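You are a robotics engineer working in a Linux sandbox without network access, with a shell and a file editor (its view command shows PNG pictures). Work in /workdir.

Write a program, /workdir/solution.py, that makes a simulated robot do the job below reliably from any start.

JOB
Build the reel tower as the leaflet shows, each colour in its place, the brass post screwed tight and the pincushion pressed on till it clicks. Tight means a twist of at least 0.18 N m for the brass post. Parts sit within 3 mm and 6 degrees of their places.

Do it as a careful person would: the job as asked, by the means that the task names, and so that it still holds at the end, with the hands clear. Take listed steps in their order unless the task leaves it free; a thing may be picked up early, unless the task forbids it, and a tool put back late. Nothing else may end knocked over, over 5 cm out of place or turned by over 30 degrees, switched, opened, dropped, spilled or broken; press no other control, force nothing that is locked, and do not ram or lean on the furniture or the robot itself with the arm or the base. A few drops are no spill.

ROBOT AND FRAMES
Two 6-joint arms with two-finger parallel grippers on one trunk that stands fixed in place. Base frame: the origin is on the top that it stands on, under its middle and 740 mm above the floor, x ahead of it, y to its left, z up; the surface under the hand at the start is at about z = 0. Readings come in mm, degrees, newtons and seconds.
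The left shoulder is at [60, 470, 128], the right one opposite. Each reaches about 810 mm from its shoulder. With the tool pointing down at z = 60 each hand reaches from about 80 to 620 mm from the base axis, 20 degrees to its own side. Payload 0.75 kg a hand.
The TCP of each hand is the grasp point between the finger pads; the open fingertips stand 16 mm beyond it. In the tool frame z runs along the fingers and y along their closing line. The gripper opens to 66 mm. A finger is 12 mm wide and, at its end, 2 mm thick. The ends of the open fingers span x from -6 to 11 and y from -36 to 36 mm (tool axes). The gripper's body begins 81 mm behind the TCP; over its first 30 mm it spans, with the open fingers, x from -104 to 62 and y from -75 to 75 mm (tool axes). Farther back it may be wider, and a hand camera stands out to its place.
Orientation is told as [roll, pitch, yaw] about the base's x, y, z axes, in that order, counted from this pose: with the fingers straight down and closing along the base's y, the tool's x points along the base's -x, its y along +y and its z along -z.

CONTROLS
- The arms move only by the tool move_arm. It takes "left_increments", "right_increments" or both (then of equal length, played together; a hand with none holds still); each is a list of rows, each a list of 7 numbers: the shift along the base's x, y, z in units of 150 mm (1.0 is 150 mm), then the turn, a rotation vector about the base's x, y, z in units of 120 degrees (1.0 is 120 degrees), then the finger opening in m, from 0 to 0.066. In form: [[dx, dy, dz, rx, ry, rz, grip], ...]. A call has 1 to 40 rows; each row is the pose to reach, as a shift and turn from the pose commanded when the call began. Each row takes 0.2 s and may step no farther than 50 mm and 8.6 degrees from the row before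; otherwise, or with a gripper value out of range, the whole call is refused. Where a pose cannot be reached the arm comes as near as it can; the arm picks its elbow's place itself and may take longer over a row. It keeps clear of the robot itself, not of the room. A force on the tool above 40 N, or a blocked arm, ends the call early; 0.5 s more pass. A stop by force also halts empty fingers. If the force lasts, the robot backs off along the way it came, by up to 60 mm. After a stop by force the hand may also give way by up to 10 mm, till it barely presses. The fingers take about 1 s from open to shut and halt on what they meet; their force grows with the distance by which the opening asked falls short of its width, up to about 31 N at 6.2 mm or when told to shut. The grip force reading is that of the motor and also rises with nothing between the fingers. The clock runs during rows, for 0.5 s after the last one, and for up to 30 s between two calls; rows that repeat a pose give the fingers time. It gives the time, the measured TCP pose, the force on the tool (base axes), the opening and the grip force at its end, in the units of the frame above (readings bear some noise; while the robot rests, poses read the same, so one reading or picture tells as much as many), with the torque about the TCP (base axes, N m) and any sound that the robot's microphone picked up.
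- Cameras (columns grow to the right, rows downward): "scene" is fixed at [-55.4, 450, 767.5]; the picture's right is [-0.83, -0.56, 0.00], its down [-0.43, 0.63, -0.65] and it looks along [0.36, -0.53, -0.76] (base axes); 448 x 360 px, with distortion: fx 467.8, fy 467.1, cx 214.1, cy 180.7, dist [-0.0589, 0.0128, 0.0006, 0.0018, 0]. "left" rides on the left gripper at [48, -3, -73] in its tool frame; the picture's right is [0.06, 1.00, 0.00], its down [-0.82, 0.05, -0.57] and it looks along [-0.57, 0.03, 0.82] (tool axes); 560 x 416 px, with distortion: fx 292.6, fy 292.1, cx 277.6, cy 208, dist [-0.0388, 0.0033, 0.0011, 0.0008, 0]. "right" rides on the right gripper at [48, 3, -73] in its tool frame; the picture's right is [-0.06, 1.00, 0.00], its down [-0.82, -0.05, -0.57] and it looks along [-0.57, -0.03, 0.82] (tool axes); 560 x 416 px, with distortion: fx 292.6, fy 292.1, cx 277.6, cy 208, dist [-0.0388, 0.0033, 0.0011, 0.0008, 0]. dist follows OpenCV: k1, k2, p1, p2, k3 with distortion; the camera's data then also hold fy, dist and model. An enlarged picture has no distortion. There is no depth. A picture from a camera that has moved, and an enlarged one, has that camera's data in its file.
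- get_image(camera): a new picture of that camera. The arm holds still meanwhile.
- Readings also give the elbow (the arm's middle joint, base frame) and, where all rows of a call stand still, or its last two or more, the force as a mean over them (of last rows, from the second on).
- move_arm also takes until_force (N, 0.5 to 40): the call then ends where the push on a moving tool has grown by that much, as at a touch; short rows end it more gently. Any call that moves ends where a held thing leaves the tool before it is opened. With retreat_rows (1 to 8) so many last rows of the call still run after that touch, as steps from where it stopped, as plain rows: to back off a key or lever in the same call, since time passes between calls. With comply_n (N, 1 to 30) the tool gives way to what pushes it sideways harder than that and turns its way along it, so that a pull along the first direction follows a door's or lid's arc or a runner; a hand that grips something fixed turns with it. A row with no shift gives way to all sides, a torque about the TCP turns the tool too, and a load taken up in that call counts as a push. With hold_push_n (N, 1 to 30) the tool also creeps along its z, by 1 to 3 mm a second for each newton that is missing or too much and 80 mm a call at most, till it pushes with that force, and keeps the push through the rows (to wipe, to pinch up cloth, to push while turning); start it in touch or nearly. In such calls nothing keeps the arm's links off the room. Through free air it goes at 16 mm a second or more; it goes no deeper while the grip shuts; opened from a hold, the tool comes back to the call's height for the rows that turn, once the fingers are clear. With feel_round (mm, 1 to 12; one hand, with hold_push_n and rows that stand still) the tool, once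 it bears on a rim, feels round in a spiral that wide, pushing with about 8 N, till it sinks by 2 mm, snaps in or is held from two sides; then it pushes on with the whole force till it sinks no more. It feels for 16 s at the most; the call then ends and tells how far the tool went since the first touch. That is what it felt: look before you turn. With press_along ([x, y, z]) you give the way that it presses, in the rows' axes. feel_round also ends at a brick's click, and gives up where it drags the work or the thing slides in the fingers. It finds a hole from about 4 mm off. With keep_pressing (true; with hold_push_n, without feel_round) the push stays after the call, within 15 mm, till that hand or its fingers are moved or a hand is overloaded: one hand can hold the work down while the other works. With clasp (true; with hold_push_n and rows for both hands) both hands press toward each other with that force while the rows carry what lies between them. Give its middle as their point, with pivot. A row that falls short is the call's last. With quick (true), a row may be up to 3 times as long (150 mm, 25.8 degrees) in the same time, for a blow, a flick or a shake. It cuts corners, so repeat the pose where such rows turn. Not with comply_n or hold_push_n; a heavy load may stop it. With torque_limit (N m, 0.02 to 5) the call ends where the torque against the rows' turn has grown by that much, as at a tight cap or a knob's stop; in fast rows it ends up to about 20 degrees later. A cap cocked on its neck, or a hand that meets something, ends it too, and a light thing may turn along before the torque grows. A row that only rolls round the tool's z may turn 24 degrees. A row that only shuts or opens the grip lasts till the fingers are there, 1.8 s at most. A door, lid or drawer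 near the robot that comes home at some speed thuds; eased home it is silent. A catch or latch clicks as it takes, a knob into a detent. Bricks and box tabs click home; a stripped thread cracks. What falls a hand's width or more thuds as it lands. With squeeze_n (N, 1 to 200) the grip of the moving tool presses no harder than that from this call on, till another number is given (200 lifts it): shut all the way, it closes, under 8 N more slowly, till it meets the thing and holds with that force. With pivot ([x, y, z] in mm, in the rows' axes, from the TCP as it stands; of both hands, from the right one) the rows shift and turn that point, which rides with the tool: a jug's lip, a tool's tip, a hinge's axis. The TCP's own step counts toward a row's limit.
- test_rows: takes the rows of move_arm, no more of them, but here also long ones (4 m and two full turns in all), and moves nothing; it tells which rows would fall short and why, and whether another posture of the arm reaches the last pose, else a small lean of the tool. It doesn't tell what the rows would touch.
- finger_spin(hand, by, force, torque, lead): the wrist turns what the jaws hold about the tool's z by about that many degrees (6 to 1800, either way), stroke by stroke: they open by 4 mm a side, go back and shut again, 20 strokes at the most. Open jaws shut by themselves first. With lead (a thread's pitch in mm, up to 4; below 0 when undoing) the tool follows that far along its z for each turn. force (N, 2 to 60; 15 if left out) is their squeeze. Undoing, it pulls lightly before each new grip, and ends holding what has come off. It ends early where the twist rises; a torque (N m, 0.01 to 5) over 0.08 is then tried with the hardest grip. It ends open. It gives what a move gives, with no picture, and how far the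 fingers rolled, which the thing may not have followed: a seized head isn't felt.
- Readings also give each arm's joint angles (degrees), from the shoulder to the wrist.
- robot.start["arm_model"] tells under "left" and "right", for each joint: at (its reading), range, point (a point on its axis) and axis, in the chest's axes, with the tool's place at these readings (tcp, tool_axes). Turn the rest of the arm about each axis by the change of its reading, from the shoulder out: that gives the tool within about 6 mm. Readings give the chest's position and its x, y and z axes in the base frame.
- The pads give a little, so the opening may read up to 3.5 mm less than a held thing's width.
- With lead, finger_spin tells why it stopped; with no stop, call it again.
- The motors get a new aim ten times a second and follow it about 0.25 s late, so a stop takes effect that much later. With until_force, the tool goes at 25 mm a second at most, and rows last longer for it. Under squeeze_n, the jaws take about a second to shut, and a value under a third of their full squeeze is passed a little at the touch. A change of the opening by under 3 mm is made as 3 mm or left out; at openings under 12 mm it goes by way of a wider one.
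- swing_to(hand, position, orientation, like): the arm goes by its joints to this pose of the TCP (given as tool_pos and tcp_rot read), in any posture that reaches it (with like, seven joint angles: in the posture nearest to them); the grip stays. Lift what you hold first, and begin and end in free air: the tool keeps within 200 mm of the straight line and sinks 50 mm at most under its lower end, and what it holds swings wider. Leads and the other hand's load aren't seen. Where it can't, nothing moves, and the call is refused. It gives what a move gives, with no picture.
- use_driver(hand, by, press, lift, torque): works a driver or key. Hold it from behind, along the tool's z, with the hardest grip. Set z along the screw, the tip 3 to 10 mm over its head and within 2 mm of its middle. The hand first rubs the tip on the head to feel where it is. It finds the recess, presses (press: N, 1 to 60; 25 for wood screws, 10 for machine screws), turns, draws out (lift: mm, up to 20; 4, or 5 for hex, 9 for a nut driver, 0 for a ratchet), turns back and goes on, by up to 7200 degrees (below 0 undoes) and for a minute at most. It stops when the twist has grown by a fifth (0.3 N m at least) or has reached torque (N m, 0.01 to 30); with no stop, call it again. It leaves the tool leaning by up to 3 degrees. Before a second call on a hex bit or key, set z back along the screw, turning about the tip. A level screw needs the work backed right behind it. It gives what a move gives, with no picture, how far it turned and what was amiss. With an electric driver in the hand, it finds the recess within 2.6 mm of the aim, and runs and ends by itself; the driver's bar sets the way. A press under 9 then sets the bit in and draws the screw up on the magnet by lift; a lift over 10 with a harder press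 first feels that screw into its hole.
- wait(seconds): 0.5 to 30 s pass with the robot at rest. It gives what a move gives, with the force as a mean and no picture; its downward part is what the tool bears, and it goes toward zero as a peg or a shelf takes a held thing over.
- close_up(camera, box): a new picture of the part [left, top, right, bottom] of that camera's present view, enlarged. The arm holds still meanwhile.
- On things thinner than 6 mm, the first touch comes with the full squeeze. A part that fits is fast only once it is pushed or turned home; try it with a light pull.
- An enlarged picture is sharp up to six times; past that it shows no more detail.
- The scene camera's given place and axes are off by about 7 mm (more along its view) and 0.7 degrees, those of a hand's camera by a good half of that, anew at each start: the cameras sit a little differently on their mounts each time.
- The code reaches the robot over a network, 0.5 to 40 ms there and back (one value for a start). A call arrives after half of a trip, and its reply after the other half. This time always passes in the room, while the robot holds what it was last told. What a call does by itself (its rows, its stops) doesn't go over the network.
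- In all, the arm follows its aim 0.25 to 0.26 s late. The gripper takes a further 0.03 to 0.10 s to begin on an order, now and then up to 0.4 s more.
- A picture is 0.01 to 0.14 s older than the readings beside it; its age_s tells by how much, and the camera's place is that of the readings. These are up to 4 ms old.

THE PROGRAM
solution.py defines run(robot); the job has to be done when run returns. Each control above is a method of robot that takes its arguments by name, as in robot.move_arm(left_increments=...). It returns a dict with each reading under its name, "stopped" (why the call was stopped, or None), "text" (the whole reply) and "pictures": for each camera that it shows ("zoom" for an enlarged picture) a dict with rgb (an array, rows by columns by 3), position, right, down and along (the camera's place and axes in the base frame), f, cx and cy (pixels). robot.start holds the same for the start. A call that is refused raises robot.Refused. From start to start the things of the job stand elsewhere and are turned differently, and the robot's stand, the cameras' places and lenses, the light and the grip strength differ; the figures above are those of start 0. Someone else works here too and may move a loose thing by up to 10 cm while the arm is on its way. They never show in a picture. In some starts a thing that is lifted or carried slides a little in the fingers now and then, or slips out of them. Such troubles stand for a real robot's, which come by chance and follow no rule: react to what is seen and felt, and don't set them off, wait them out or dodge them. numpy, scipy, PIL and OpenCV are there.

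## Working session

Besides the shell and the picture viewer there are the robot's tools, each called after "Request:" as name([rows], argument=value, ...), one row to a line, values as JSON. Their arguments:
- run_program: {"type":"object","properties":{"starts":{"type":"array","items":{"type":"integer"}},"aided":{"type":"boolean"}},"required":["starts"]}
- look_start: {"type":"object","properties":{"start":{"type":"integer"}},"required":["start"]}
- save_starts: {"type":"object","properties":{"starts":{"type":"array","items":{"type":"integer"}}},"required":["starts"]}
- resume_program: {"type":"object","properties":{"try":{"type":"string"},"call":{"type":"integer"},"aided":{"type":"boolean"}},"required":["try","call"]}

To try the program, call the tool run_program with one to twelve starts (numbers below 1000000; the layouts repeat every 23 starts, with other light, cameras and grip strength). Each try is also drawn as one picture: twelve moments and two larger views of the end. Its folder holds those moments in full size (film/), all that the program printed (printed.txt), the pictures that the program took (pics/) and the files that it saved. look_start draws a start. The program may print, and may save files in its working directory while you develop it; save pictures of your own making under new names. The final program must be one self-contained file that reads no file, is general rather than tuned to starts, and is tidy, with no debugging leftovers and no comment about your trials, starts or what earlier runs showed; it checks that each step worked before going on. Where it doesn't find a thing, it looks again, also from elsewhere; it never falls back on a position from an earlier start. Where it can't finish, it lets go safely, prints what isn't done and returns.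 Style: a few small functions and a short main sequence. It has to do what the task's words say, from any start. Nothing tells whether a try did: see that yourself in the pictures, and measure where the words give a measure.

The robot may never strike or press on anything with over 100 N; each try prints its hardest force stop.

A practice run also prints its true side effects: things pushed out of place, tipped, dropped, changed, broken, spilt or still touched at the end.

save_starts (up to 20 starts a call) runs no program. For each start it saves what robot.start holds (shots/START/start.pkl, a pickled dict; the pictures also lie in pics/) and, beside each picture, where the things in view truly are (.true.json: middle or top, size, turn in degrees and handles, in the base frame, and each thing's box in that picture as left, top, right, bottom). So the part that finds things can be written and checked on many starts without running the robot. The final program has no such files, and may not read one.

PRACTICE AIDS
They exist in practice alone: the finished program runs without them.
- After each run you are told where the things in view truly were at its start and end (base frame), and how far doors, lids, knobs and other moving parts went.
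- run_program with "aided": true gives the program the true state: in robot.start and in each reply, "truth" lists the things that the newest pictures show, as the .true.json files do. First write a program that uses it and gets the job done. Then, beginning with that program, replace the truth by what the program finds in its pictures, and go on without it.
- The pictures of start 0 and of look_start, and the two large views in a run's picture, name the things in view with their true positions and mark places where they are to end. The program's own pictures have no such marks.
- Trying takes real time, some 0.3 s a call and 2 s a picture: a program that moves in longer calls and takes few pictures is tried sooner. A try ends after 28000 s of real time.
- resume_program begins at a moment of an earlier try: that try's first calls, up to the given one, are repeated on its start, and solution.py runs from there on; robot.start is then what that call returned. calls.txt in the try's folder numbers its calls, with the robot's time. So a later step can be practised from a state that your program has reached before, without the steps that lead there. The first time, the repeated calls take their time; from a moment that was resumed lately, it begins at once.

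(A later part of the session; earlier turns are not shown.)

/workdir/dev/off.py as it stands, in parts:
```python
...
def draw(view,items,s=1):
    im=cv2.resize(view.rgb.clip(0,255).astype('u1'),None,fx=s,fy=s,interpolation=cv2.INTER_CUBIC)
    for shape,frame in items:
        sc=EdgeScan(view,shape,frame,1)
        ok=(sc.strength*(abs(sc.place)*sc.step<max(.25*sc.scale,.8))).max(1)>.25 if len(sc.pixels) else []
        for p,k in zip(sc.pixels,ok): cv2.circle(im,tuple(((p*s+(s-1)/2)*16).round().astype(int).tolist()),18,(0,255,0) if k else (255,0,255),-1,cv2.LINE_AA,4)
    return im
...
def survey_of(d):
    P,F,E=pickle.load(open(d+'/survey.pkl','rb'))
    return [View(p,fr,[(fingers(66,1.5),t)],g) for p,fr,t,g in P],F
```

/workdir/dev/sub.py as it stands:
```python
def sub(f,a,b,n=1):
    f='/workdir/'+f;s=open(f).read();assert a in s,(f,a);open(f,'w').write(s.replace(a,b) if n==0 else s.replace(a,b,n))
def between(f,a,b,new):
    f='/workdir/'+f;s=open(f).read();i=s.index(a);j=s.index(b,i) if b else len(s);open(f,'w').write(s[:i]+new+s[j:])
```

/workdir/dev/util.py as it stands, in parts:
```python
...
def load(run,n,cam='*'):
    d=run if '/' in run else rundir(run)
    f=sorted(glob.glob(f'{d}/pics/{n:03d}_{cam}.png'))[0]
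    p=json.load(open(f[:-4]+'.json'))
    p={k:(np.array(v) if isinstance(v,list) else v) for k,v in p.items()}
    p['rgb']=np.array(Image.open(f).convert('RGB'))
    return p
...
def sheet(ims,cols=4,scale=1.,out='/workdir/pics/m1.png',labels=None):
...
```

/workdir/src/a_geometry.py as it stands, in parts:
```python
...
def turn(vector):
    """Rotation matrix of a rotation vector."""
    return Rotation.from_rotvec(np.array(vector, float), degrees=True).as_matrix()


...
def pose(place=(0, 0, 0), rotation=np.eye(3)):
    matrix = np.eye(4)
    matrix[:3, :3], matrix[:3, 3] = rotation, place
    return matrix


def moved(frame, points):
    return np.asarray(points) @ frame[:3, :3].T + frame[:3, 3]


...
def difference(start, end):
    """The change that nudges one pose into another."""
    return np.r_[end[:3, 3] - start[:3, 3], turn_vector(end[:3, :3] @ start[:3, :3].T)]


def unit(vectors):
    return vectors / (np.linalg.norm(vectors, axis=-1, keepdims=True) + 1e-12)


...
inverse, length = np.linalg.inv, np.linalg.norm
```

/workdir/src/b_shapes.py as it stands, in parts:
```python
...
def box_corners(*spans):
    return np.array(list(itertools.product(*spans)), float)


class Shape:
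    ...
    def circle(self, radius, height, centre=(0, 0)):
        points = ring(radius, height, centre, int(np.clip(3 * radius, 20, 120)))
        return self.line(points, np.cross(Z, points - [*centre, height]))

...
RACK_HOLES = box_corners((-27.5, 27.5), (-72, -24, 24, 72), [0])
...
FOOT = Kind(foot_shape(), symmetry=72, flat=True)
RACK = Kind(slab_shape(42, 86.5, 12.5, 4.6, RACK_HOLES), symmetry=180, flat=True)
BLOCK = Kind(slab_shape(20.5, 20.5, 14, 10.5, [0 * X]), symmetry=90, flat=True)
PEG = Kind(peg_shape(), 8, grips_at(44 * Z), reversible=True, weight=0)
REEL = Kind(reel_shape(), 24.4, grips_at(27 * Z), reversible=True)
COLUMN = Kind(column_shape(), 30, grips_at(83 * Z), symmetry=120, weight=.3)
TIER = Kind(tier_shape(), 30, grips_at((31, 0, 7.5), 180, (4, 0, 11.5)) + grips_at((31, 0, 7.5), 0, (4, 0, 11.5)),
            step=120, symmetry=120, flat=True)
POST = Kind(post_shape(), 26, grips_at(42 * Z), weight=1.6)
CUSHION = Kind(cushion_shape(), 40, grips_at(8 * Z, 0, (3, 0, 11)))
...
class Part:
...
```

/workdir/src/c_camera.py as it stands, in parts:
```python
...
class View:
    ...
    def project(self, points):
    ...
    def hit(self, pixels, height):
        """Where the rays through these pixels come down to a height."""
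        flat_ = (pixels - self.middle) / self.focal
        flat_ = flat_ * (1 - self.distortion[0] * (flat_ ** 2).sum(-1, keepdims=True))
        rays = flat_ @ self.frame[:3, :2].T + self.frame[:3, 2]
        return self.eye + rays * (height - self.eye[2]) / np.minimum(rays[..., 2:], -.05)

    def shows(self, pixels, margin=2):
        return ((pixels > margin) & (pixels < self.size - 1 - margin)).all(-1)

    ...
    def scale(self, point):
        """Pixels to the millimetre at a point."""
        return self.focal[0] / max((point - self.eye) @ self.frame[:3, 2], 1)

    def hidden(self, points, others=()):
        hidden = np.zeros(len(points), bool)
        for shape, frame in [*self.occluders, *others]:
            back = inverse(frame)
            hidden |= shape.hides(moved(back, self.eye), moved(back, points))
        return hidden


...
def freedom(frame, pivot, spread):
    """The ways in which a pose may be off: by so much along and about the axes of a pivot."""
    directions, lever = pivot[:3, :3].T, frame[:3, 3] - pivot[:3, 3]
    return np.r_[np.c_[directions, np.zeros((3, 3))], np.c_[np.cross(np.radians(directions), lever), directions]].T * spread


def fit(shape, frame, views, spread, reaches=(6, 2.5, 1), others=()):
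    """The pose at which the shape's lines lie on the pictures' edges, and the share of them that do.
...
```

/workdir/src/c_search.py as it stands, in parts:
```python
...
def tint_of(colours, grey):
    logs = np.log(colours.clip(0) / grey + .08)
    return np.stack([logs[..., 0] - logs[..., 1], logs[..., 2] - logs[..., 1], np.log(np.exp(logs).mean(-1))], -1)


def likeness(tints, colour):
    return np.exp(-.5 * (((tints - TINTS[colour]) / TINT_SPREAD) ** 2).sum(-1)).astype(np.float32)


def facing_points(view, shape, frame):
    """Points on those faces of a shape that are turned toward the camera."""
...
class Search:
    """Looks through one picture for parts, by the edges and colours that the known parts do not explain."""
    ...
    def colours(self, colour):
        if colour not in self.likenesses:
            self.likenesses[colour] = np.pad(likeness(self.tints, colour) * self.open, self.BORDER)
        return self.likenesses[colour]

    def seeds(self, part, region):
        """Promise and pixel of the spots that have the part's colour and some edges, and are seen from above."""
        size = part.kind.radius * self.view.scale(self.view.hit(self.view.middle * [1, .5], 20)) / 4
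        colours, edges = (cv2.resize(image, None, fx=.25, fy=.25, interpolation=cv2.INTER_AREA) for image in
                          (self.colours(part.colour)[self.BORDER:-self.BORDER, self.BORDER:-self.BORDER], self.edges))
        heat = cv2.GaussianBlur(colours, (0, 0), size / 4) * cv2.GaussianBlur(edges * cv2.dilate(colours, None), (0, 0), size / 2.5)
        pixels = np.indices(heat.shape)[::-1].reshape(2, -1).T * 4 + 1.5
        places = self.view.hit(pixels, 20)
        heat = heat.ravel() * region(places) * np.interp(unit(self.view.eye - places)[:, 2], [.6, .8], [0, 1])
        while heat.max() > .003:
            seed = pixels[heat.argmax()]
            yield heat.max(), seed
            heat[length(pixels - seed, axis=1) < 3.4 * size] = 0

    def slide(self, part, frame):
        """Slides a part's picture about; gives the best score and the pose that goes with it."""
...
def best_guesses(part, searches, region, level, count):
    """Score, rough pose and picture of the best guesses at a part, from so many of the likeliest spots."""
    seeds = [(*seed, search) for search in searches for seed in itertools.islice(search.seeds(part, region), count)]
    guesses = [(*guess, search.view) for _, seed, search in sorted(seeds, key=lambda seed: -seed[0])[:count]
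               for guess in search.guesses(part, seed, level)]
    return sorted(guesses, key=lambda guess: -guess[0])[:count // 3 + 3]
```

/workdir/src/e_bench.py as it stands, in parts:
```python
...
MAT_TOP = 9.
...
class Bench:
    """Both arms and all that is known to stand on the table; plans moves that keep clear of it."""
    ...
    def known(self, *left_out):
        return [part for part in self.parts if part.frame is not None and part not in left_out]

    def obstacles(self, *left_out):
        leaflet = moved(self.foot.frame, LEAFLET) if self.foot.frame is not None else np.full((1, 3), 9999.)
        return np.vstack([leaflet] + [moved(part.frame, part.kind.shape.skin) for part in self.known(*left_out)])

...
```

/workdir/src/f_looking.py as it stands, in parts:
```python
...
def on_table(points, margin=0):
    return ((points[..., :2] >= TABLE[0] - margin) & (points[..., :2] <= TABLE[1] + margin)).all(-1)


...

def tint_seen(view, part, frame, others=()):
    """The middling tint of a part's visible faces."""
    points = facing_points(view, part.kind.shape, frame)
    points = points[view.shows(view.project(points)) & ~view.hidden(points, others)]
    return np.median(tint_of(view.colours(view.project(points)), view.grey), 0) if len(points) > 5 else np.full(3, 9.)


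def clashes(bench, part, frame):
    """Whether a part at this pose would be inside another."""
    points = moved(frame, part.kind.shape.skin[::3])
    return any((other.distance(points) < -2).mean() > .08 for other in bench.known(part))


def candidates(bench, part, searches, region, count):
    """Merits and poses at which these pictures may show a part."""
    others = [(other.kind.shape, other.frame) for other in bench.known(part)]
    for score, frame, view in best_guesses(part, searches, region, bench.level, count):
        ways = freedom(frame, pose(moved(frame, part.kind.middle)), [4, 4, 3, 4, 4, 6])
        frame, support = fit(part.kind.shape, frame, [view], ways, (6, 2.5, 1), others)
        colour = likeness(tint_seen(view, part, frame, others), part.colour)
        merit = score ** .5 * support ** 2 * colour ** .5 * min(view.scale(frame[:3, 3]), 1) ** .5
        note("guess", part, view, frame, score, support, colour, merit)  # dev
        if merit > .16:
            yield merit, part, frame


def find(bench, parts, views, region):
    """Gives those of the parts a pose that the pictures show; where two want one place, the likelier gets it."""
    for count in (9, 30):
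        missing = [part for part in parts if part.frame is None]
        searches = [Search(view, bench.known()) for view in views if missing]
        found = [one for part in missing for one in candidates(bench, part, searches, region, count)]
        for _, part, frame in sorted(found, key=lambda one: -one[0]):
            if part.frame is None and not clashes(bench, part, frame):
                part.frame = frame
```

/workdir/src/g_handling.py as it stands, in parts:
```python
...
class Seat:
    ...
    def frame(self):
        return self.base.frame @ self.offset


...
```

```bash
cd /workdir && python3 -c "
import sys; sys.path.insert(0,'dev')
from off import *
V,F=survey_of('runs/019_start7')
print(len(V));print([ (v.eye.round(), v.frame[:3,2].round(2)) for v in V])
sheet([v.rgb for v in V],3,1)
T=pickle.load(open('runs/019_start7/truth.pkl','rb'));print(type(T)); print(T if not isinstance(T,dict) else list(T.items()))
"
```

```text
14
[(array([171., 146., 327.]), array([ 0.23, -0.52, -0.82])), (array([ 197., -232.,  339.]), array([ 0.2 ,  0.27, -0.94])), (array([ 285., -460.,  339.]), array([ 0.34, -0.02, -0.94])), (array([ 317., -315.,  323.]), array([ 0.5 ,  0.26, -0.82])), (array([ 306., -110.,  294.]), array([ 0.46,  0.61, -0.65])), (array([194., 217., 341.]), array([ 0.2 , -0.28, -0.94])), (array([369., 254., 326.]), array([ 0.49, -0.29, -0.82])), (array([280., 263., 325.]), array([ 0.45, -0.35, -0.82])), (array([146., 312., 340.]), array([ 0.2 , -0.27, -0.94])), (array([ 97.,  57., 324.]), array([ 0.09, -0.57, -0.82])), (array([ 92., 198., 326.]), array([ 0.12, -0.56, -0.82])), (array([ 105., -287.,  341.]), array([ 0.11,  0.32, -0.94])), (array([ 192., -458.,  339.]), array([ 0.34, -0.02, -0.94])), (array([ 328., -232.,  327.]), array([ 0.45,  0.35, -0.82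]))]
<class 'list'>
[{'name': 'reel peg', 'centre': [255.0, 250.0, 40.0], 'size': [8.0, 8.0, 62.0], 'yaw': -90.0, 'tilt': 0, 'foot_top_z': [9.0, 71.0]}, {'name': 'silk reel', 'centre': [332.0, -259.0, 31.0], 'size': [26.0, 26.0, 44.0], 'yaw': -99.0, 'tilt': 0, 'foot_top_z': [9.0, 53.0]}, {'name': 'reel peg', 'centre': [255.0, 202.0, 40.0], 'size': [8.0, 8.0, 62.0], 'yaw': -90.0, 'tilt': 0, 'foot_top_z': [9.0, 71.0]}, {'name': 'silk reel', 'centre': [176.0, -27.0, 31.0], 'size': [26.0, 26.0, 44.0], 'yaw': 150.0, 'tilt': 0, 'foot_top_z': [9.0, 53.0]}, {'name': 'reel peg', 'centre': [255.0, 154.0, 40.0], 'size': [8.0, 8.0, 62.0], 'yaw': -90.0, 'tilt': 0, 'foot_top_z': [9.0, 71.0]}, {'name': 'silk reel', 'centre': [299.0, -484.0, 13.0], 'size': [26.0, 26.0, 44.0], 'yaw': -2.0, 'tilt': 90, 'foot_top_z': [-5.0, 31.0]}, {'name': 'reel peg', 'centre': [255.0, 106.0, 40.0], 'size': [8.0, 8.0, 62.0], 'yaw': -90.0, 'tilt': 0, 'foot_top_z': [9.0, 71.0]}, {'name': 'reel peg', 'centre': [310.0, 250.0, 40.0], 'size': [8.0, 8.0, 62.0], 'yaw': -90.0, 'tilt': 0, 'foot_top_z': [9.0, 71.0]}, {'name': 'silk reel', 'centre': [178.0, -224.0, 31.0], 'size': [26.0, 26.0, 44.0], 'yaw': -145.0, 'tilt': 0, 'foot_top_z': [9.0, 53.0]}, {'name': 'reel peg', 'centre': [310.0, 202.0, 40.0], 'size': [8.0, 8.0, 62.0], 'yaw': -90.0, 'tilt': 0, 'foot_top_z': [9.0, 71.0]}, {'name': 'silk reel', 'centre': [441.0, -410.0, 31.0], 'size': [26.0, 26.0, 44.0], 'yaw': -175.0, 'tilt': 0, 'foot_top_z': [9.0, 53.0]}, {'name': 'reel peg', 'centre': [310.0, 154.0, 40.0], 'size': [8.0, 8.0, 62.0], 'yaw': -90.0, 'tilt': 0, 'foot_top_z': [9.0, 71.0]}, {'name': 'silk reel', 'centre': [162.0, -145.0, 22.0], 'size': [26.0, 26.0, 44.0], 'yaw': -87.0, 'tilt': 0, 'foot_top_z': [0.0, 44.0]}, {'name': 'reel peg', 'centre': [310.0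, 106.0, 40.0], 'size': [8.0, 8.0, 62.0], 'yaw': -90.0, 'tilt': 0, 'foot_top_z': [9.0, 71.0]}, {'name': 'silk reel', 'centre': [433.0, -57.0, 31.0], 'size': [26.0, 26.0, 44.0], 'yaw': 124.0, 'tilt': 0, 'foot_top_z': [9.0, 53.0]}, {'name': 'tower column', 'centre': [424.0, -188.0, 67.0], 'size': [30.0, 30.0, 115.0], 'yaw': 137.0, 'tilt': 0, 'foot_top_z': [9.0, 124.0]}, {'name': 'silk reel', 'centre': [197.0, -289.0, 31.0], 'size': [26.0, 26.0, 44.0], 'yaw': 28.0, 'tilt': 0, 'foot_top_z': [9.0, 53.0]}]
```

View /workdir/pics/m1.png

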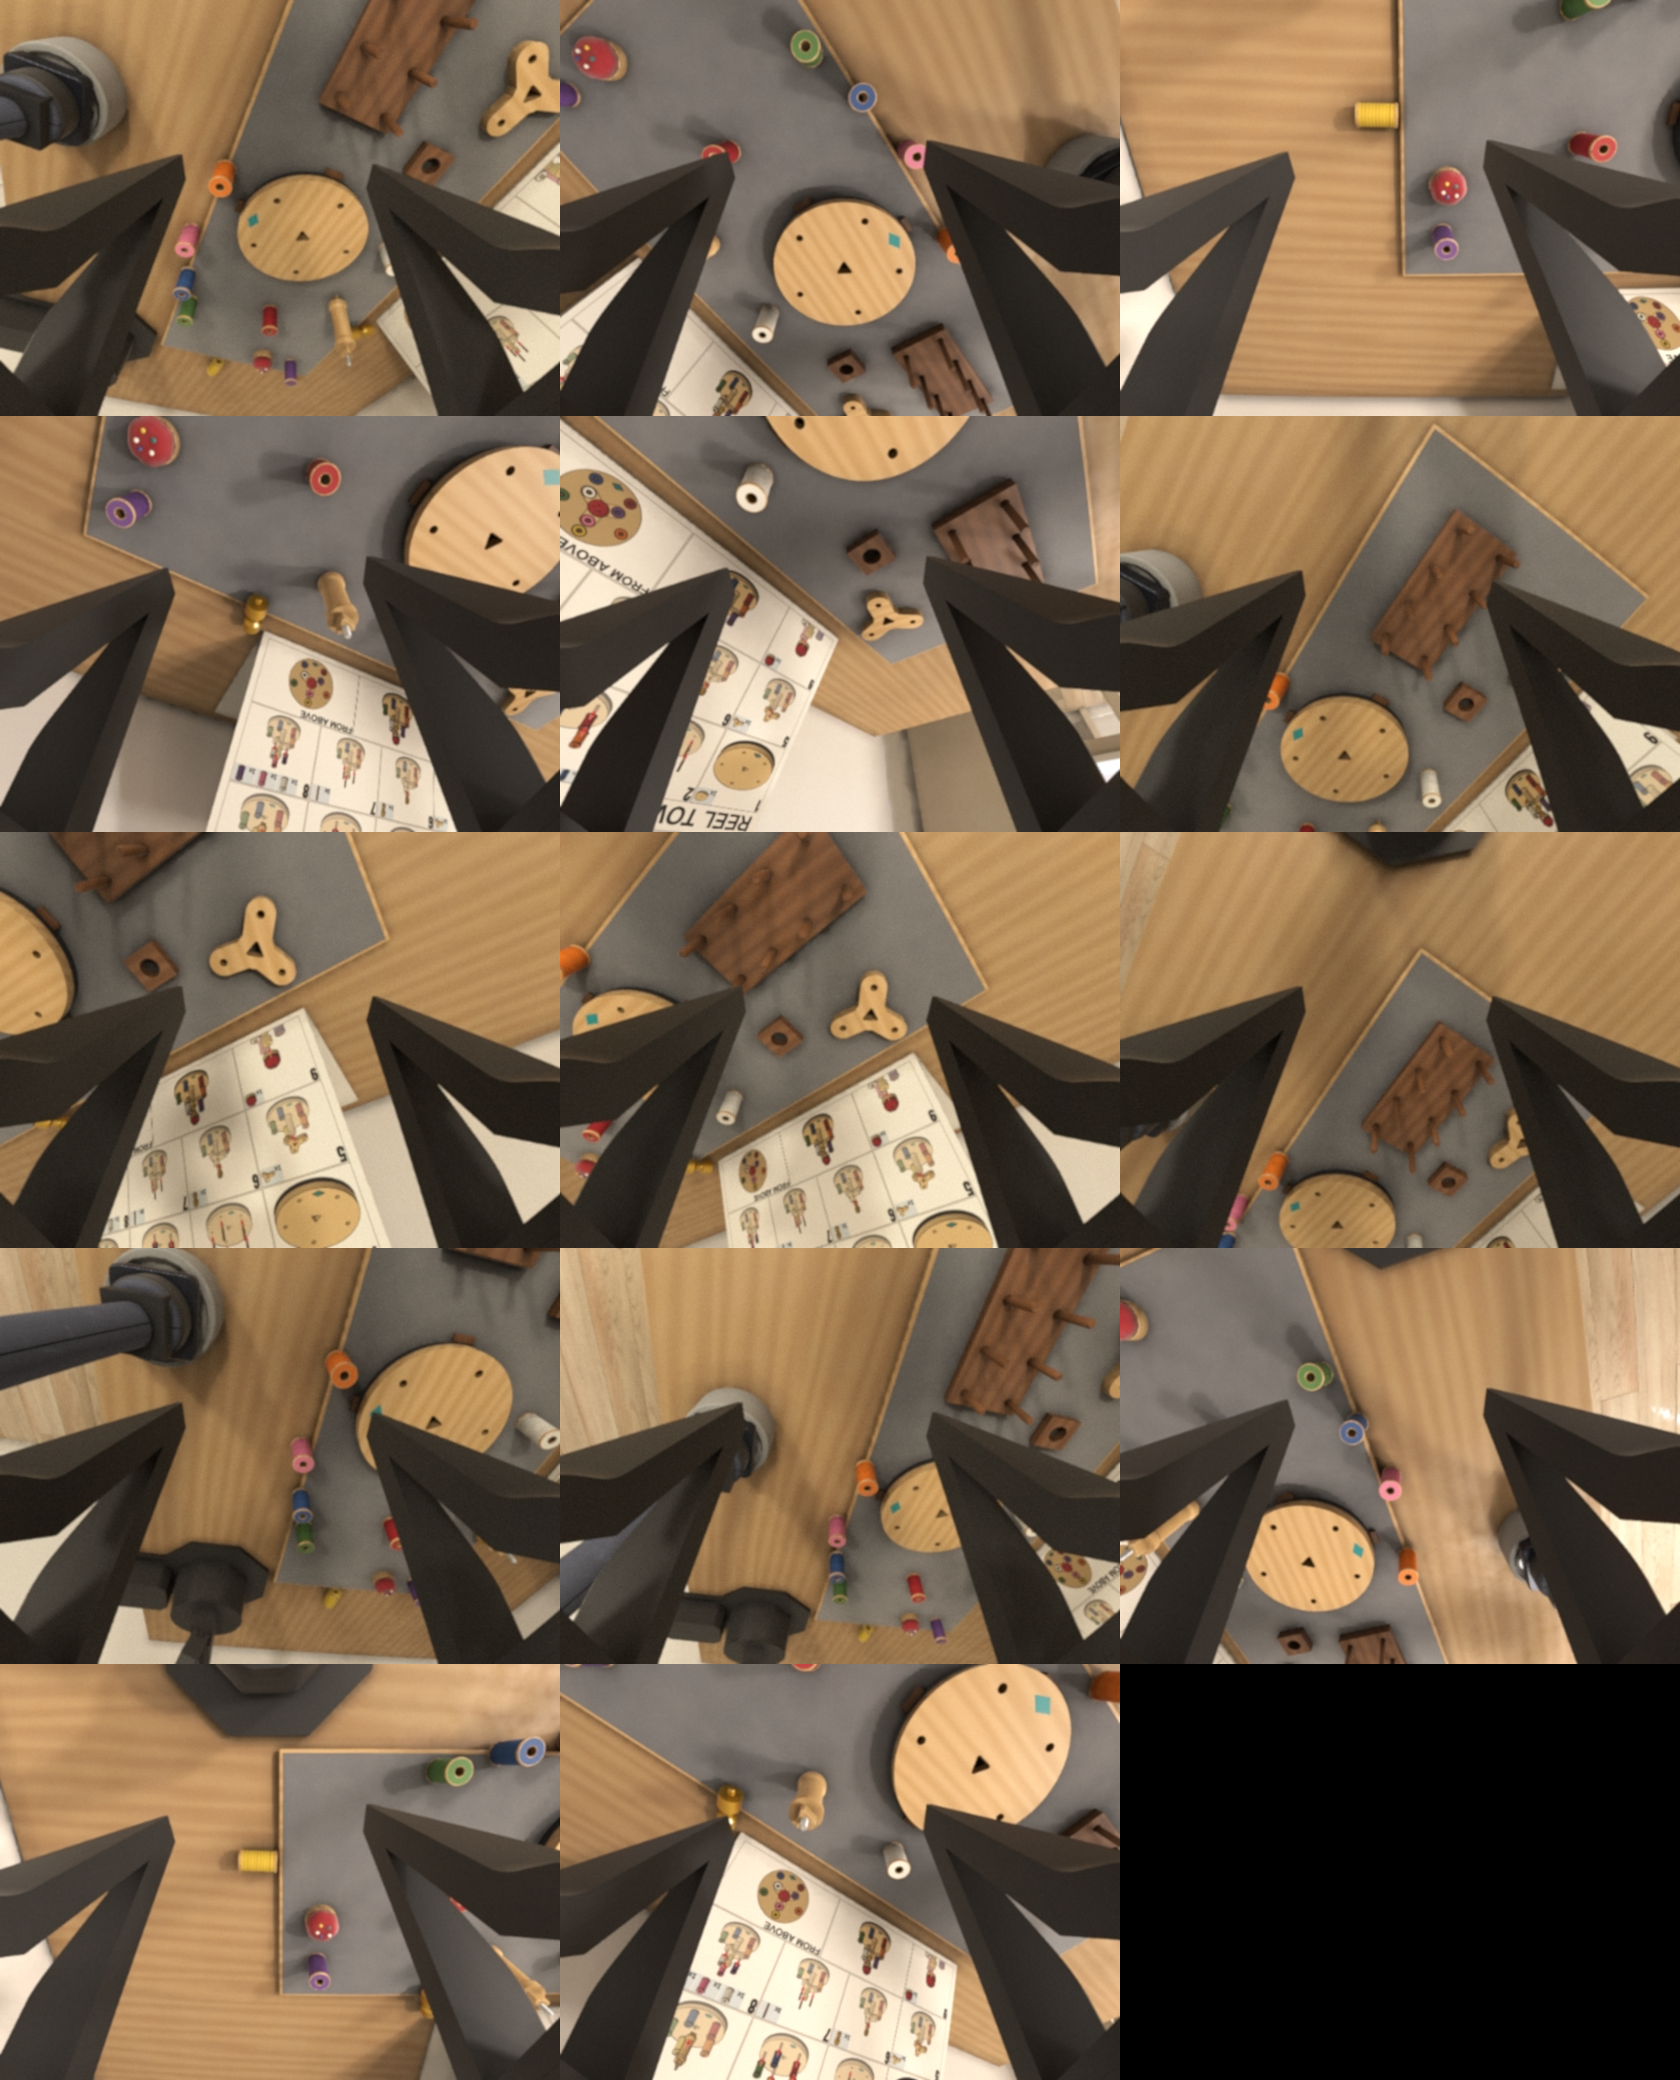

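```bash
cd /workdir && cp -r src bak/src_0352 && python3 - <<'E'
import sys; sys.path.insert(0,'dev')
from sub import *
between('src/f_looking.py','def tint_seen','def clashes','''def visible_points(view, part, frame, others):
    """The points on a part's faces that a picture shows, and their share of those turned toward it."""
    points = facing_points(view, part.kind.shape, frame)
    shown = view.shows(view.project(points)) & ~view.hidden(points, others)
    return points[shown], shown.mean()


def merit(bench, part, frame, views):
    """How well the lines and the colour in the clearest of these pictures bear out a part at this pose."""
    others, middle = bench.shapes(part), moved(frame, part.kind.middle)
    views = [view for view in views if view.shows(view.project(middle[None]))[0]]
    shares = [visible_points(view, part, frame, others)[1] for view in views]
    ranked = sorted(((share ** 2 * view.scale(middle), view) for share, view in zip(shares, views) if share > .5),
                    key=lambda pair: -pair[0])[:4]
    supports, tints = [], []
    for _, view in ranked:
        near, support = fit(part.kind.shape, frame, [view], freedom(frame, pose(middle), [2, 2, 2, 1, 1, 1]), (4, 1.5), others)
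        points = visible_points(view, part, near, others)[0]
        supports.append(support)
        tints += list(tint_of(view.colours(view.project(np.r_[points, [middle]])), view.grey))
    if not ranked:
        return 0
    support = np.average([.5, *supports], weights=[.3] + [min(weight, 1.5) for weight, _ in ranked])
    colour = likeness(np.median(tints, 0), part.colour)
    note("guess", part, ranked[0][1], frame, len(ranked), support, colour, np.median(tints, 0))  # dev
    return support ** 2 * colour ** .3


''')
between('src/f_looking.py','def candidates','def find','''def candidates(bench, part, searches, region, count):
    """Merits and poses at which these pictures may show a part."""
    for score, frame, view in best_guesses(part, searches, region, bench.level, count):
        ways = freedom(frame, pose(moved(frame, part.kind.middle)), [4, 4, 3, 4, 4, 6])
        frame, support = fit(part.kind.shape, frame, [view], ways, (6, 2.5, 1), bench.shapes(part))
        if support > .5:
            yield merit(bench, part, frame, [search.view for search in searches]), part, frame


''')
sub('src/f_looking.py','''        for _, part, frame in sorted(found, key=lambda one: -one[0]):
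            if part.frame is None and not''','''        for worth, part, frame in sorted(found, key=lambda one: -one[0]):
            if part.frame is None and worth > .35 and not''')
sub('src/e_bench.py','''    def obstacles(self''','''    def shapes(self, *left_out):
        return [(part.kind.shape, part.frame) for part in self.known(*left_out)]

    def obstacles(self''')
sub('src/c_search.py','''        places = self.view.hit(pixels, 20)
        heat = heat.ravel() * region(places) * np.interp(unit(self.view.eye - places)[:, 2], [.6, .8], [0, 1])''','''        places = self.view.hit(pixels, 20)
        heat = heat.ravel() * np.interp(unit(self.view.eye - places)[:, 2], [.45, .7], [0, 1])
        heat *= region(places) | region(self.view.hit(pixels, MAT_TOP + part.kind.middle[2]))''')
E
cat > dev/t2.py <<'E'
import sys,time; sys.path.insert(0,'dev')
from off import *
G=[]
def note(what,part,view,frame,n,support,colour,tint): G.append((part.name,view,frame,n,support,colour,support**2*colour**.3,tint))
import off; off.note=note
def bench_of(F):
    B=Bench.__new__(Bench);B.foot=Part('foot',FOOT,'wood',F);B.parts=[B.foot];B.surveyed=True;return B
TI={}
for s in map(int,sys.argv[1:]):
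    d=f'runs/019_start{s}';V,F=survey_of(d);B=bench_of(F);T=pickle.load(open(d+'/truth.pkl','rb'))
    t0=time.time();G.clear()
    P=[Part('rack',RACK,'walnut'),Part('block',BLOCK,'walnut'),Part('cushion',CUSHION,'velvet'),Part('post',POST,'brass')]+[Part(c,REEL,c) for c in 'red orange yellow green blue purple pink white'.split()]+[Part('tier',TIER,'wood'),Part('column',COLUMN,'wood')]
    ims=[];line=f'{s}:'
    B.parts+=P;region=lambda x:on_table(x,70)&(x[...,0]<F[0,3]+225)
    find(B,P[:2],V,region);B.parts+=[Part('peg',PEG,'walnut',P[0].frame@pose(h)) for h in RACK_HOLES];find(B,P[2:],V,region)
    for p in P:
        H=[g for g in G if g[0]==p.name]
        if p.frame is None: line+=f' {p.name} MISSING {np.round([g[3:7] for g in H],2).tolist()}';continue
        g=[g for g in H if g[2] is p.frame][0];TI.setdefault(p.name,[]).append(g[7])
        rival=max([h[6] for h in H if length(moved(h[2],p.kind.middle)-p.middle)>15],default=0)
        line+=f' {p.name[:3]} {g[6]:.2f}'+(f'/{rival:.2f}' if rival>.25 else '')
        im=draw(g[1],[(p.kind.shape,p.frame)],2);c=(g[1].project(p.middle)*2).astype(int)
        ims.append(cv2.getRectSubPix(im,(125,125),tuple(map(float,c))) if p.kind.radius<40 else cv2.resize(cv2.getRectSubPix(im,(250,250),tuple(map(float,c))),(125,125),interpolation=cv2.INTER_AREA))
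    print(line,round(time.time()-t0),flush=True);sheet(ims,14,1,f'pics/s{s}.png')
    pickle.dump([(p.name,p.frame) for p in B.parts],open(d+'/found.pkl','wb'))
pickle.dump(TI,open(f'/tmp/ti{sys.argv[1]}.pkl','wb'))
E
export OMP_NUM_THREADS=1; (python3 dev/t2.py 2 5 6 7 9 12 > /tmp/a.txt 2>&1 & python3 dev/t2.py 13 15 16 18 20 22 > /tmp/b.txt 2>&1; wait); cat /tmp/a.txt /tmp/b.txt
```

```text
2: rac 0.63 blo 0.84 cus 0.74 pos 0.61 red 0.55 ora 0.69 yel 0.55 gre 0.54 blu 0.64 pur 0.61 pin 0.41 whi 0.65 tie 0.71 column MISSING [] 59
5: rac 0.58 blo 0.82 cus 0.87 pos 0.53/0.26 red 0.62 ora 0.48 yel 0.69 gre 0.55 blu 0.66 pur 0.67 pin 0.54 whi 0.61 tie 0.81 column MISSING [] 67
6: rac 0.60 blo 0.80/0.28 cus 0.63 pos 0.49/0.34 red 0.50 ora 0.36 yel 0.53 gre 0.54 blu 0.41 pur 0.58 pin 0.44 whi 0.53/0.28 tie 0.86 col 0.59 62
7: rac 0.62 blo 0.83 cus 0.59 post MISSING [[4.0, 0.43, 0.24, 0.12], [4.0, 0.43, 0.67, 0.16], [3.0, 0.43, 0.9, 0.18], [3.0, 0.46, 0.15, 0.12], [3.0, 0.46, 0.93, 0.21], [3.0, 0.44, 0.89, 0.19]] red MISSING [[3.0, 0.56, 0.15, 0.18], [4.0, 0.43, 0.08, 0.09], [3.0, 0.58, 0.16, 0.19], [3.0, 0.57, 0.16, 0.19], [3.0, 0.56, 0.15, 0.18], [3.0, 0.64, 0.11, 0.21], [3.0, 0.63, 0.13, 0.22], [3.0, 0.46, 0.07, 0.1], [4.0, 0.39, 0.01, 0.03], [3.0, 0.31, 0.03, 0.03]] ora 0.44 yel 0.50 gre 0.36 blu 0.39 pur 0.41 pin 0.37 whi 0.52 tie 0.66 column MISSING [] 72
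9: rac 0.64/0.30 blo 0.88 cus 0.67 pos 0.58/0.28 red 0.54 orange MISSING [[4.0, 0.66, 0.35, 0.32], [4.0, 0.66, 0.34, 0.31], [4.0, 0.66, 0.35, 0.32], [4.0, 0.66, 0.4, 0.33], [4.0, 0.63, 0.42, 0.31], [4.0, 0.67, 0.37, 0.33], [4.0, 0.66, 0.35, 0.32], [4.0, 0.66, 0.34, 0.31], [4.0, 0.66, 0.34, 0.31], [4.0, 0.66, 0.35, 0.32], [4.0, 0.66, 0.4, 0.33], [4.0, 0.63, 0.42, 0.31], [4.0, 0.62, 0.45, 0.3], [4.0, 0.67, 0.37, 0.33], [4.0, 0.44, 0.37, 0.15], [4.0, 0.64, 0.4, 0.31], [4.0, 0.37, 0.0, 0.01], [4.0, 0.63, 0.39, 0.3], [4.0, 0.31, 0.08, 0.05]] yel 0.36 gre 0.69 blu 0.62 pur 0.58 pin 0.44 whi 0.67 tie 0.81 col 0.51 58
12: rac 0.64 blo 0.86/0.28 cus 0.79 pos 0.61/0.29 red 0.61 ora 0.72 yel 0.40 gre 0.62 blue MISSING [[4.0, 0.79, 0.09, 0.31], [4.0, 0.8, 0.08, 0.3], [4.0, 0.77, 0.11, 0.31], [4.0, 0.77, 0.11, 0.31], [4.0, 0.78, 0.08, 0.28], [4.0, 0.78, 0.06, 0.26], [4.0, 0.79, 0.09, 0.31], [4.0, 0.8, 0.08, 0.3], [4.0, 0.79, 0.08, 0.3], [4.0, 0.8, 0.09, 0.31], [4.0, 0.77, 0.11, 0.31], [4.0, 0.79, 0.11, 0.32], [4.0, 0.81, 0.11, 0.34], [4.0, 0.8, 0.11, 0.33], [4.0, 0.77, 0.11, 0.31], [4.0, 0.78, 0.08, 0.28], [4.0, 0.79, 0.06, 0.27], [4.0, 0.79, 0.06, 0.27], [4.0, 0.75, 0.11, 0.29]] pur 0.59 pin 0.43 whi 0.60 tie 0.81 column MISSING [] 57
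13: rac 0.64 blo 0.84/0.36 cus 0.65 pos 0.71 red 0.63 ora 0.52 yel 0.62 gre 0.55 blu 0.39 pur 0.63 pin 0.45 whi 0.47 tie 0.79 column MISSING [] 67
15: rac 0.64 blo 0.86 cus 0.38 pos 0.60/0.27 red 0.61 ora 0.64 yel 0.52 gre 0.58 blu 0.52 pur 0.56 pin 0.64 whi 0.56 tie 0.75 col 0.53 52
16: rac 0.62 blo 0.81/0.28 cus 0.75 pos 0.59 red 0.66 ora 0.37 yel 0.67 gre 0.56 blu 0.46 pur 0.56 pin 0.48 whi 0.63 tie 0.80 col 0.56 64
18: rac 0.54/0.28 blo 0.87 cus 0.56 pos 0.39 red MISSING [[4.0, 0.63, 0.19, 0.24], [4.0, 0.43, 0.03, 0.07], [4.0, 0.62, 0.34, 0.27], [4.0, 0.63, 0.36, 0.29], [4.0, 0.63, 0.19, 0.24], [4.0, 0.63, 0.27, 0.27], [4.0, 0.63, 0.27, 0.27], [4.0, 0.6, 0.28, 0.25], [4.0, 0.61, 0.2, 0.23], [4.0, 0.63, 0.27, 0.27], [4.0, 0.62, 0.34, 0.27], [4.0, 0.63, 0.36, 0.29], [4.0, 0.61, 0.24, 0.24], [4.0, 0.64, 0.27, 0.28], [4.0, 0.63, 0.29, 0.28]] orange MISSING [[4.0, 0.6, 0.51, 0.3], [4.0, 0.61, 0.53, 0.31], [4.0, 0.61, 0.52, 0.31], [4.0, 0.63, 0.64, 0.35], [4.0, 0.53, 0.62, 0.25], [4.0, 0.61, 0.54, 0.31], [4.0, 0.62, 0.64, 0.34], [4.0, 0.6, 0.5, 0.29], [4.0, 0.61, 0.52, 0.31], [4.0, 0.61, 0.53, 0.31], [4.0, 0.63, 0.64, 0.35], [4.0, 0.61, 0.54, 0.31], [4.0, 0.61, 0.53, 0.31], [4.0, 0.62, 0.52, 0.31], [4.0, 0.57, 0.61, 0.28], [4.0, 0.43, 0.54, 0.15]] yel 0.37 gre 0.37 blu 0.37 pur 0.64 pin 0.43 whi 0.50 tie 0.40 column MISSING [] 68
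20: rac 0.60 blo 0.77/0.29 cus 0.61 pos 0.64/0.28 red 0.45 ora 0.46 yel 0.47 gre 0.46 blu 0.48 pur 0.53 pin 0.63 whi 0.53 tie 0.81 col 0.51 58
22: rac 0.65 blo 0.79/0.26 cus 0.70 pos 0.47 red 0.48 ora 0.36 yel 0.43/0.25 gre 0.40 blu 0.63 pur 0.51 pin 0.38 whi 0.49 tie 0.78 col 0.43 41
```

```bash
cd /workdir && cat > /tmp/d1.py <<'E'
import sys,time; sys.path.insert(0,'dev')
from off import *
TI={}
for f in ('/tmp/ti2.pkl','/tmp/ti13.pkl'):
    for k,v in pickle.load(open(f,'rb')).items(): TI.setdefault(k,[]).extend(v)
for k,v in TI.items(): v=np.array(v);print(k,len(v),v.mean(0),v.std(0),v.min(0),v.max(0))
ims=[]
for s in (2,5,7,12,13,18):
    d=f'runs/019_start{s}';V,F=survey_of(d);T=pickle.load(open(d+'/truth.pkl','rb'))
    c=[t for t in T if 'column' in t['name']]
    print(s,c)
    if not c: continue
    c=c[0];fr=pose(np.array(c['centre'])-57.5*Z,turn(c['yaw']*Z));p=Part('column',COLUMN,'wood',fr)
    for v in V:
        pts,sh=visible_points(v,p,fr,[])
        if sh>.6:
            f2,su=fit(COLUMN.shape,fr,[v],freedom(fr,pose(p.middle),[4,4,3,4,4,6]),(6,2.5,1))
            S=Search(v,[]);seeds=list(itertools.islice(S.seeds(p,lambda x:on_table(x,70)&(x[...,0]<F[0,3]+225)),30))
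            m=v.project(p.middle)
            print('  ',round(sh,2),round(su,2),difference(fr,f2).round(1),'slide',round(S.slide(p,fr)[0],3),[(k,round(float(h),3),int(length(x-m))) for k,(h,x) in enumerate(seeds) if length(x-m)<50], round(float(seeds[0][0]),3),tint_of(v.colours(v.project(pts)),v.grey).mean(0))
            im=draw(v,[(p.kind.shape,f2)],2);ims.append(cv2.getRectSubPix(im,(200,200),tuple(map(float,m*2))))
sheet(ims,8,1)
E
OMP_NUM_THREADS=1 python3 /tmp/d1.py
```

```text
rack 12 [ 0.29 -0.27 -0.18] [0.01 0.01 0.05] [ 0.28 -0.28 -0.26] [ 0.3  -0.25 -0.09]
block 12 [ 0.27 -0.25 -0.26] [0.01 0.02 0.05] [ 0.25 -0.29 -0.34] [ 0.3  -0.21 -0.18]
cushion 12 [ 0.7   0.01 -0.13] [0.04 0.01 0.06] [ 0.6  -0.02 -0.25] [ 0.74  0.03 -0.06]
post 11 [ 0.21 -0.74  0.06] [0.01 0.05 0.06] [ 0.19 -0.85 -0.07] [ 0.23 -0.66  0.14]
red 10 [ 0.8  -0.07 -0.1 ] [0.06 0.02 0.04] [ 0.68 -0.1  -0.16] [ 0.88 -0.03  0.01]
orange 10 [ 0.51 -0.64  0.14] [0.03 0.07 0.08] [ 0.47 -0.75  0.05] [ 0.57 -0.55  0.29]
yellow 12 [ 0.16 -0.74  0.24] [0.01 0.08 0.09] [ 0.14 -0.87  0.03] [ 0.16 -0.62  0.38]
green 12 [-0.16 -0.42 -0.04] [0.03 0.02 0.1 ] [-0.19 -0.45 -0.26] [-0.07 -0.38  0.11]
blue 11 [-0.15  0.27 -0.08] [0.09 0.06 0.11] [-0.29  0.19 -0.23] [-0.06  0.37  0.14]
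purple 12 [ 0.27  0.35 -0.01] [0.01 0.03 0.06] [ 0.25  0.29 -0.11] [0.29 0.38 0.12]
pink 12 [0.46 0.1  0.3 ] [0.04 0.03 0.07] [0.35 0.07 0.15] [0.51 0.17 0.4 ]
white 12 [ 0.03 -0.07  0.49] [0.02 0.02 0.09] [ 0.02 -0.12  0.29] [ 0.08 -0.06  0.62]
tier 12 [ 0.17 -0.32  0.46] [0.01 0.01 0.07] [ 0.16 -0.33  0.35] [ 0.18 -0.29  0.61]
column 6 [ 0.18 -0.35  0.3 ] [0.01 0.01 0.06] [ 0.17 -0.36  0.2 ] [ 0.2  -0.34  0.38]
2 [{'name': 'tower column', 'centre': [417.0, -72.0, 67.0], 'size': [30.0, 30.0, 115.0], 'yaw': -2.0, 'tilt': 0, 'foot_top_z': [9.0, 124.0]}]
   1.0 0.68 [ 2.9  0.9 -1.5  0.   0.5  2.2] slide 0.663 [(12, 0.179, 3)] 0.367 [ 0.17 -0.29  0.51]
   0.8 0.82 [ 2.8  2.  -3.   0.4  0.5  0.8] slide 0.526 [(19, 0.174, 37), (26, 0.148, 10)] 0.402 [ 0.18 -0.3   0.42]
   1.0 0.73 [ 2.4 -1.2  0.2  0.8 -0.6 -1.8] slide 0.509 [(12, 0.142, 6), (17, 0.107, 42)] 0.3 [ 0.19 -0.32  0.14]
   1.0 0.76 [ 4.6  0.5 -0.5  0.4 -0.5  0.6] slide 0.476 [(6, 0.149, 9), (27, 0.008, 42)] 0.251 [ 0.17 -0.28  0.02]
5 [{'name': 'tower column', 'centre': [445.0, 30.0, 67.0], 'size': [30.0, 30.0, 115.0], 'yaw': 130.0, 'tilt': 0, 'foot_top_z': [9.0, 124.0]}]
   1.0 0.71 [ 4.2  2.2 -1.3  0.3 -0.1 -2.9] slide 0.659 [(27, 0.098, 8)] 0.251 [ 0.16 -0.28  0.36]
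   0.75 0.77 [ 4.5 -3.2 -0.2  0.7 -0.8 -1.3] slide 0.273 [(18, 0.092, 10)] 0.306 [ 0.17 -0.28  0.04]
   1.0 0.72 [ 6.9 -0.7  0.   0.7 -0.5  0.9] slide 0.498 [(5, 0.154, 33), (13, 0.065, 18), (27, 0.008, 36)] 0.254 [ 0.17 -0.29  0.01]
   1.0 0.71 [ 5.4  1.1 -1.9 -0.2  0.1 -4.9] slide 0.749 [(4, 0.231, 7), (26, 0.034, 44)] 0.308 [ 0.15 -0.27  0.36]
   0.72 0.84 [ 3.7  2.5 -1.9  0.2  0.2 -2. ] slide 0.478 [(13, 0.129, 12)] 0.247 [ 0.16 -0.28  0.33]
   1.0 0.65 [ 2.2 -4.  -1.6 -2.5  2.5  0.5] slide 0.502 [(2, 0.2, 44), (11, 0.094, 10), (21, 0.015, 46)] 0.264 [ 0.18 -0.32 -0.09]
   1.0 0.66 [ 5.4 -3.  -2.3 -2.2  1.1 -1.2] slide 0.507 [(3, 0.161, 23), (8, 0.047, 30), (21, 0.007, 33)] 0.276 [ 0.16 -0.28 -0.03]
7 [{'name': 'tower column', 'centre': [424.0, -188.0, 67.0], 'size': [30.0, 30.0, 115.0], 'yaw': 137.0, 'tilt': 0, 'foot_top_z': [9.0, 124.0]}]
   1.0 0.68 [-2.9 -2.  -1.9  0.6  0.6 -3.4] slide 0.623 [(21, 0.064, 11)] 0.369 [ 0.16 -0.3   0.31]
   1.0 0.62 [ 0.2 -3.4 -1.3  0.3 -0.4 -1.1] slide 0.497 [(6, 0.115, 4), (22, 0.011, 44)] 0.157 [ 0.18 -0.29  0.09]
   1.0 0.61 [-0.4 -3.2 -0.3  0.  -0.5  3.6] slide 0.667 [(6, 0.176, 2), (12, 0.102, 48)] 0.236 [ 0.15 -0.25  0.2 ]
12 [{'name': 'tower column', 'centre': [494.0, 13.0, 67.0], 'size': [30.0, 30.0, 115.0], 'yaw': -146.0, 'tilt': 0, 'foot_top_z': [9.0, 124.0]}]
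   0.88 0.79 [ 1.4 -7.  -1.1  0.3 -0.2  0.2] slide 0.531 [(24, 0.119, 13)] 0.363 [ 0.16 -0.3   0.27]
   0.68 0.74 [ 3.8 -8.5 -3.6  0.7 -0.6  0. ] slide 0.175 [(17, 0.075, 6)] 0.332 [ 0.17 -0.31 -0.06]
   1.0 0.62 [ 4.  -7.6 -3.4 -0.3 -0.  -5.5] slide 0.35 [(5, 0.139, 34), (9, 0.085, 16), (29, 0.007, 46)] 0.26 [ 0.14 -0.26  0.07]
   1.0 0.65 [-3.  -0.5 -0.5  4.   3.6 -4.5] slide 0.636 [(8, 0.161, 4), (22, 0.035, 46)] 0.351 [ 0.16 -0.29  0.18]
   1.0 0.7 [ 3.5 -8.2 -2.1  0.1 -0.2 -1.3] slide 0.348 [(1, 0.164, 29), (4, 0.074, 20), (20, 0.004, 40)] 0.189 [ 0.17 -0.3  -0.05]
13 [{'name': 'tower column', 'centre': [423.0, -261.0, 67.0], 'size': [30.0, 30.0, 115.0], 'yaw': 104.0, 'tilt': 0, 'foot_top_z': [9.0, 124.0]}]
   1.0 0.78 [-0.5 -4.7 -2.5 -0.1 -0.1  0.2] slide 0.674 [(20, 0.053, 5)] 0.38 [ 0.17 -0.32  0.17]
   0.95 0.79 [-0.9 -4.6 -0.   0.  -0.3 -0.4] slide 0.491 [(11, 0.121, 3)] 0.306 [ 0.17 -0.32  0.36]
   1.0 0.72 [ 0.  -4.8 -2.1  0.3 -0.4 -3.4] slide 0.62 [(9, 0.165, 7)] 0.331 [ 0.16 -0.29  0.3 ]
   1.0 0.63 [ 1.2 -2.8 -1.   0.  -0.1 -1.1] slide 0.594 [(5, 0.178, 1), (29, 0.007, 48)] 0.197 [ 0.14 -0.24  0.32]
18 []
```

```bash
cd /workdir && cat > /tmp/d2.py <<'E'
import sys,time; sys.path.insert(0,'dev')
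from off import *
import matplotlib; matplotlib.use('Agg')
import matplotlib.pyplot as plt
E
python3 -c "import matplotlib" 2>&1; cat > /tmp/d2.py <<'E'
import sys,time; sys.path.insert(0,'dev')
from off import *
K=dict(rack=RACK,block=BLOCK,cushion=CUSHION,post=POST,tier=TIER,column=COLUMN,peg=PEG,foot=FOOT)
A={}
for s in (2,5,6,7,9,12,13,15,16,18,20,22):
    d=f'runs/019_start{s}';V,F=survey_of(d);P=[Part(n,K.get(n,REEL),n,f) for n,f in pickle.load(open(d+'/found.pkl','rb')) if f is not None]
    for p in P:
        if p.name in('peg',): continue
        o=[(q.kind.shape,q.frame) for q in P if q is not p]
        for v in V:
            if not v.shows(v.project(p.middle[None]))[0]: continue
            pts,sh=visible_points(v,p,p.frame,o)
            if sh>.9 and v.scale(p.middle)>.75:
                f,su=fit(p.kind.shape,p.frame,[v],[2,2,2,1,1,1],(4,1.5),o)
                pts,sh=visible_points(v,p,f,o)
                if su>.6: A.setdefault(p.name,[]).append(tint_of(v.colours(v.project(pts)),v.grey))
    for v in V:
        g=box_corners(np.arange(60,500,20.),np.arange(-560,400,20.),[0]);l=moved(inverse(F),g)
        for name,m,z in (('table',~((l[:,:2]>MAT[0]-20)&(l[:,:2]<MAT[1]+20)).all(1),0),('mat',((l[:,:2]>MAT[0]+20)&(l[:,:2]<MAT[1]-20)).all(1),9)):
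            h=g[m]+z*Z;h=h[v.shows(v.project(h))&~v.hidden(h,[(q.kind.shape,q.frame) for q in P])]
            if len(h): A.setdefault(name,[]).append(tint_of(v.colours(v.project(h)),v.grey))
im=np.zeros((900,900,3),'u1');rng=np.random.default_rng(1)
for k,v in A.items():
    v=np.vstack(v);print(k,len(v),np.percentile(v,[15,50,85],axis=0).T.round(2).tolist())
    c=rng.integers(60,255,3).tolist();m=np.median(v,0)
    for t in v[rng.choice(len(v),700)]: cv2.circle(im,(int(300+t[0]*450),int(300-t[1]*450)),1,c,-1)
for k,v in A.items():
    m=np.median(np.vstack(v),0);cv2.putText(im,k,(int(300+m[0]*450),int(300-m[1]*450)),0,.5,(255,255,255),1)
cv2.imwrite('pics/m1.png',im)
E
OMP_NUM_THREADS=1 python3 /tmp/d2.py
```

```text
Traceback (most recent call last):
  File "<string>", line 1, in <module>
    import matplotlib
ModuleNotFoundError: No module named 'matplotlib'
foot 1443 [[0.16, 0.17, 0.19], [-0.36, -0.33, -0.3], [0.34, 0.45, 0.54]]
rack 1134 [[0.27, 0.29, 0.31], [-0.3, -0.27, -0.25], [-0.31, -0.17, -0.04]]
block 2326 [[0.21, 0.27, 0.31], [-0.3, -0.24, -0.16], [-0.9, -0.25, -0.08]]
cushion 3581 [[0.31, 0.71, 0.89], [-0.09, 0.01, 0.05], [-0.33, -0.1, 0.13]]
post 712 [[0.15, 0.21, 0.24], [-0.87, -0.75, -0.51], [-0.29, 0.1, 0.32]]
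red 866 [[0.28, 0.78, 1.06], [-0.21, -0.08, 0.04], [-0.58, -0.04, 0.26]]
orange 570 [[0.27, 0.5, 0.6], [-0.83, -0.65, -0.34], [-0.13, 0.2, 0.35]]
yellow 1010 [[0.14, 0.16, 0.18], [-0.92, -0.77, -0.46], [0.02, 0.29, 0.43]]
green 801 [[-0.3, -0.16, 0.04], [-0.49, -0.4, -0.22], [-0.36, 0.03, 0.29]]
blue 640 [[-0.3, -0.17, 0.09], [-0.06, 0.29, 0.38], [-0.55, 0.04, 0.27]]
purple 996 [[0.14, 0.27, 0.31], [-0.04, 0.37, 0.5], [-0.26, 0.04, 0.3]]
pink 563 [[0.26, 0.45, 0.56], [-0.16, 0.12, 0.19], [-0.11, 0.36, 0.49]]
white 877 [[0.0, 0.03, 0.09], [-0.15, -0.08, -0.05], [0.08, 0.44, 0.71]]
table 13926 [[0.15, 0.18, 0.2], [-0.32, -0.3, -0.22], [0.05, 0.26, 0.41]]
mat 27874 [[-0.01, 0.0, 0.02], [-0.02, -0.0, 0.01], [-0.11, 0.08, 0.21]]
tier 1358 [[0.15, 0.17, 0.19], [-0.36, -0.32, -0.28], [0.31, 0.47, 0.58]]
column 453 [[0.16, 0.18, 0.22], [-0.38, -0.34, -0.29], [-0.02, 0.31, 0.5]]
```

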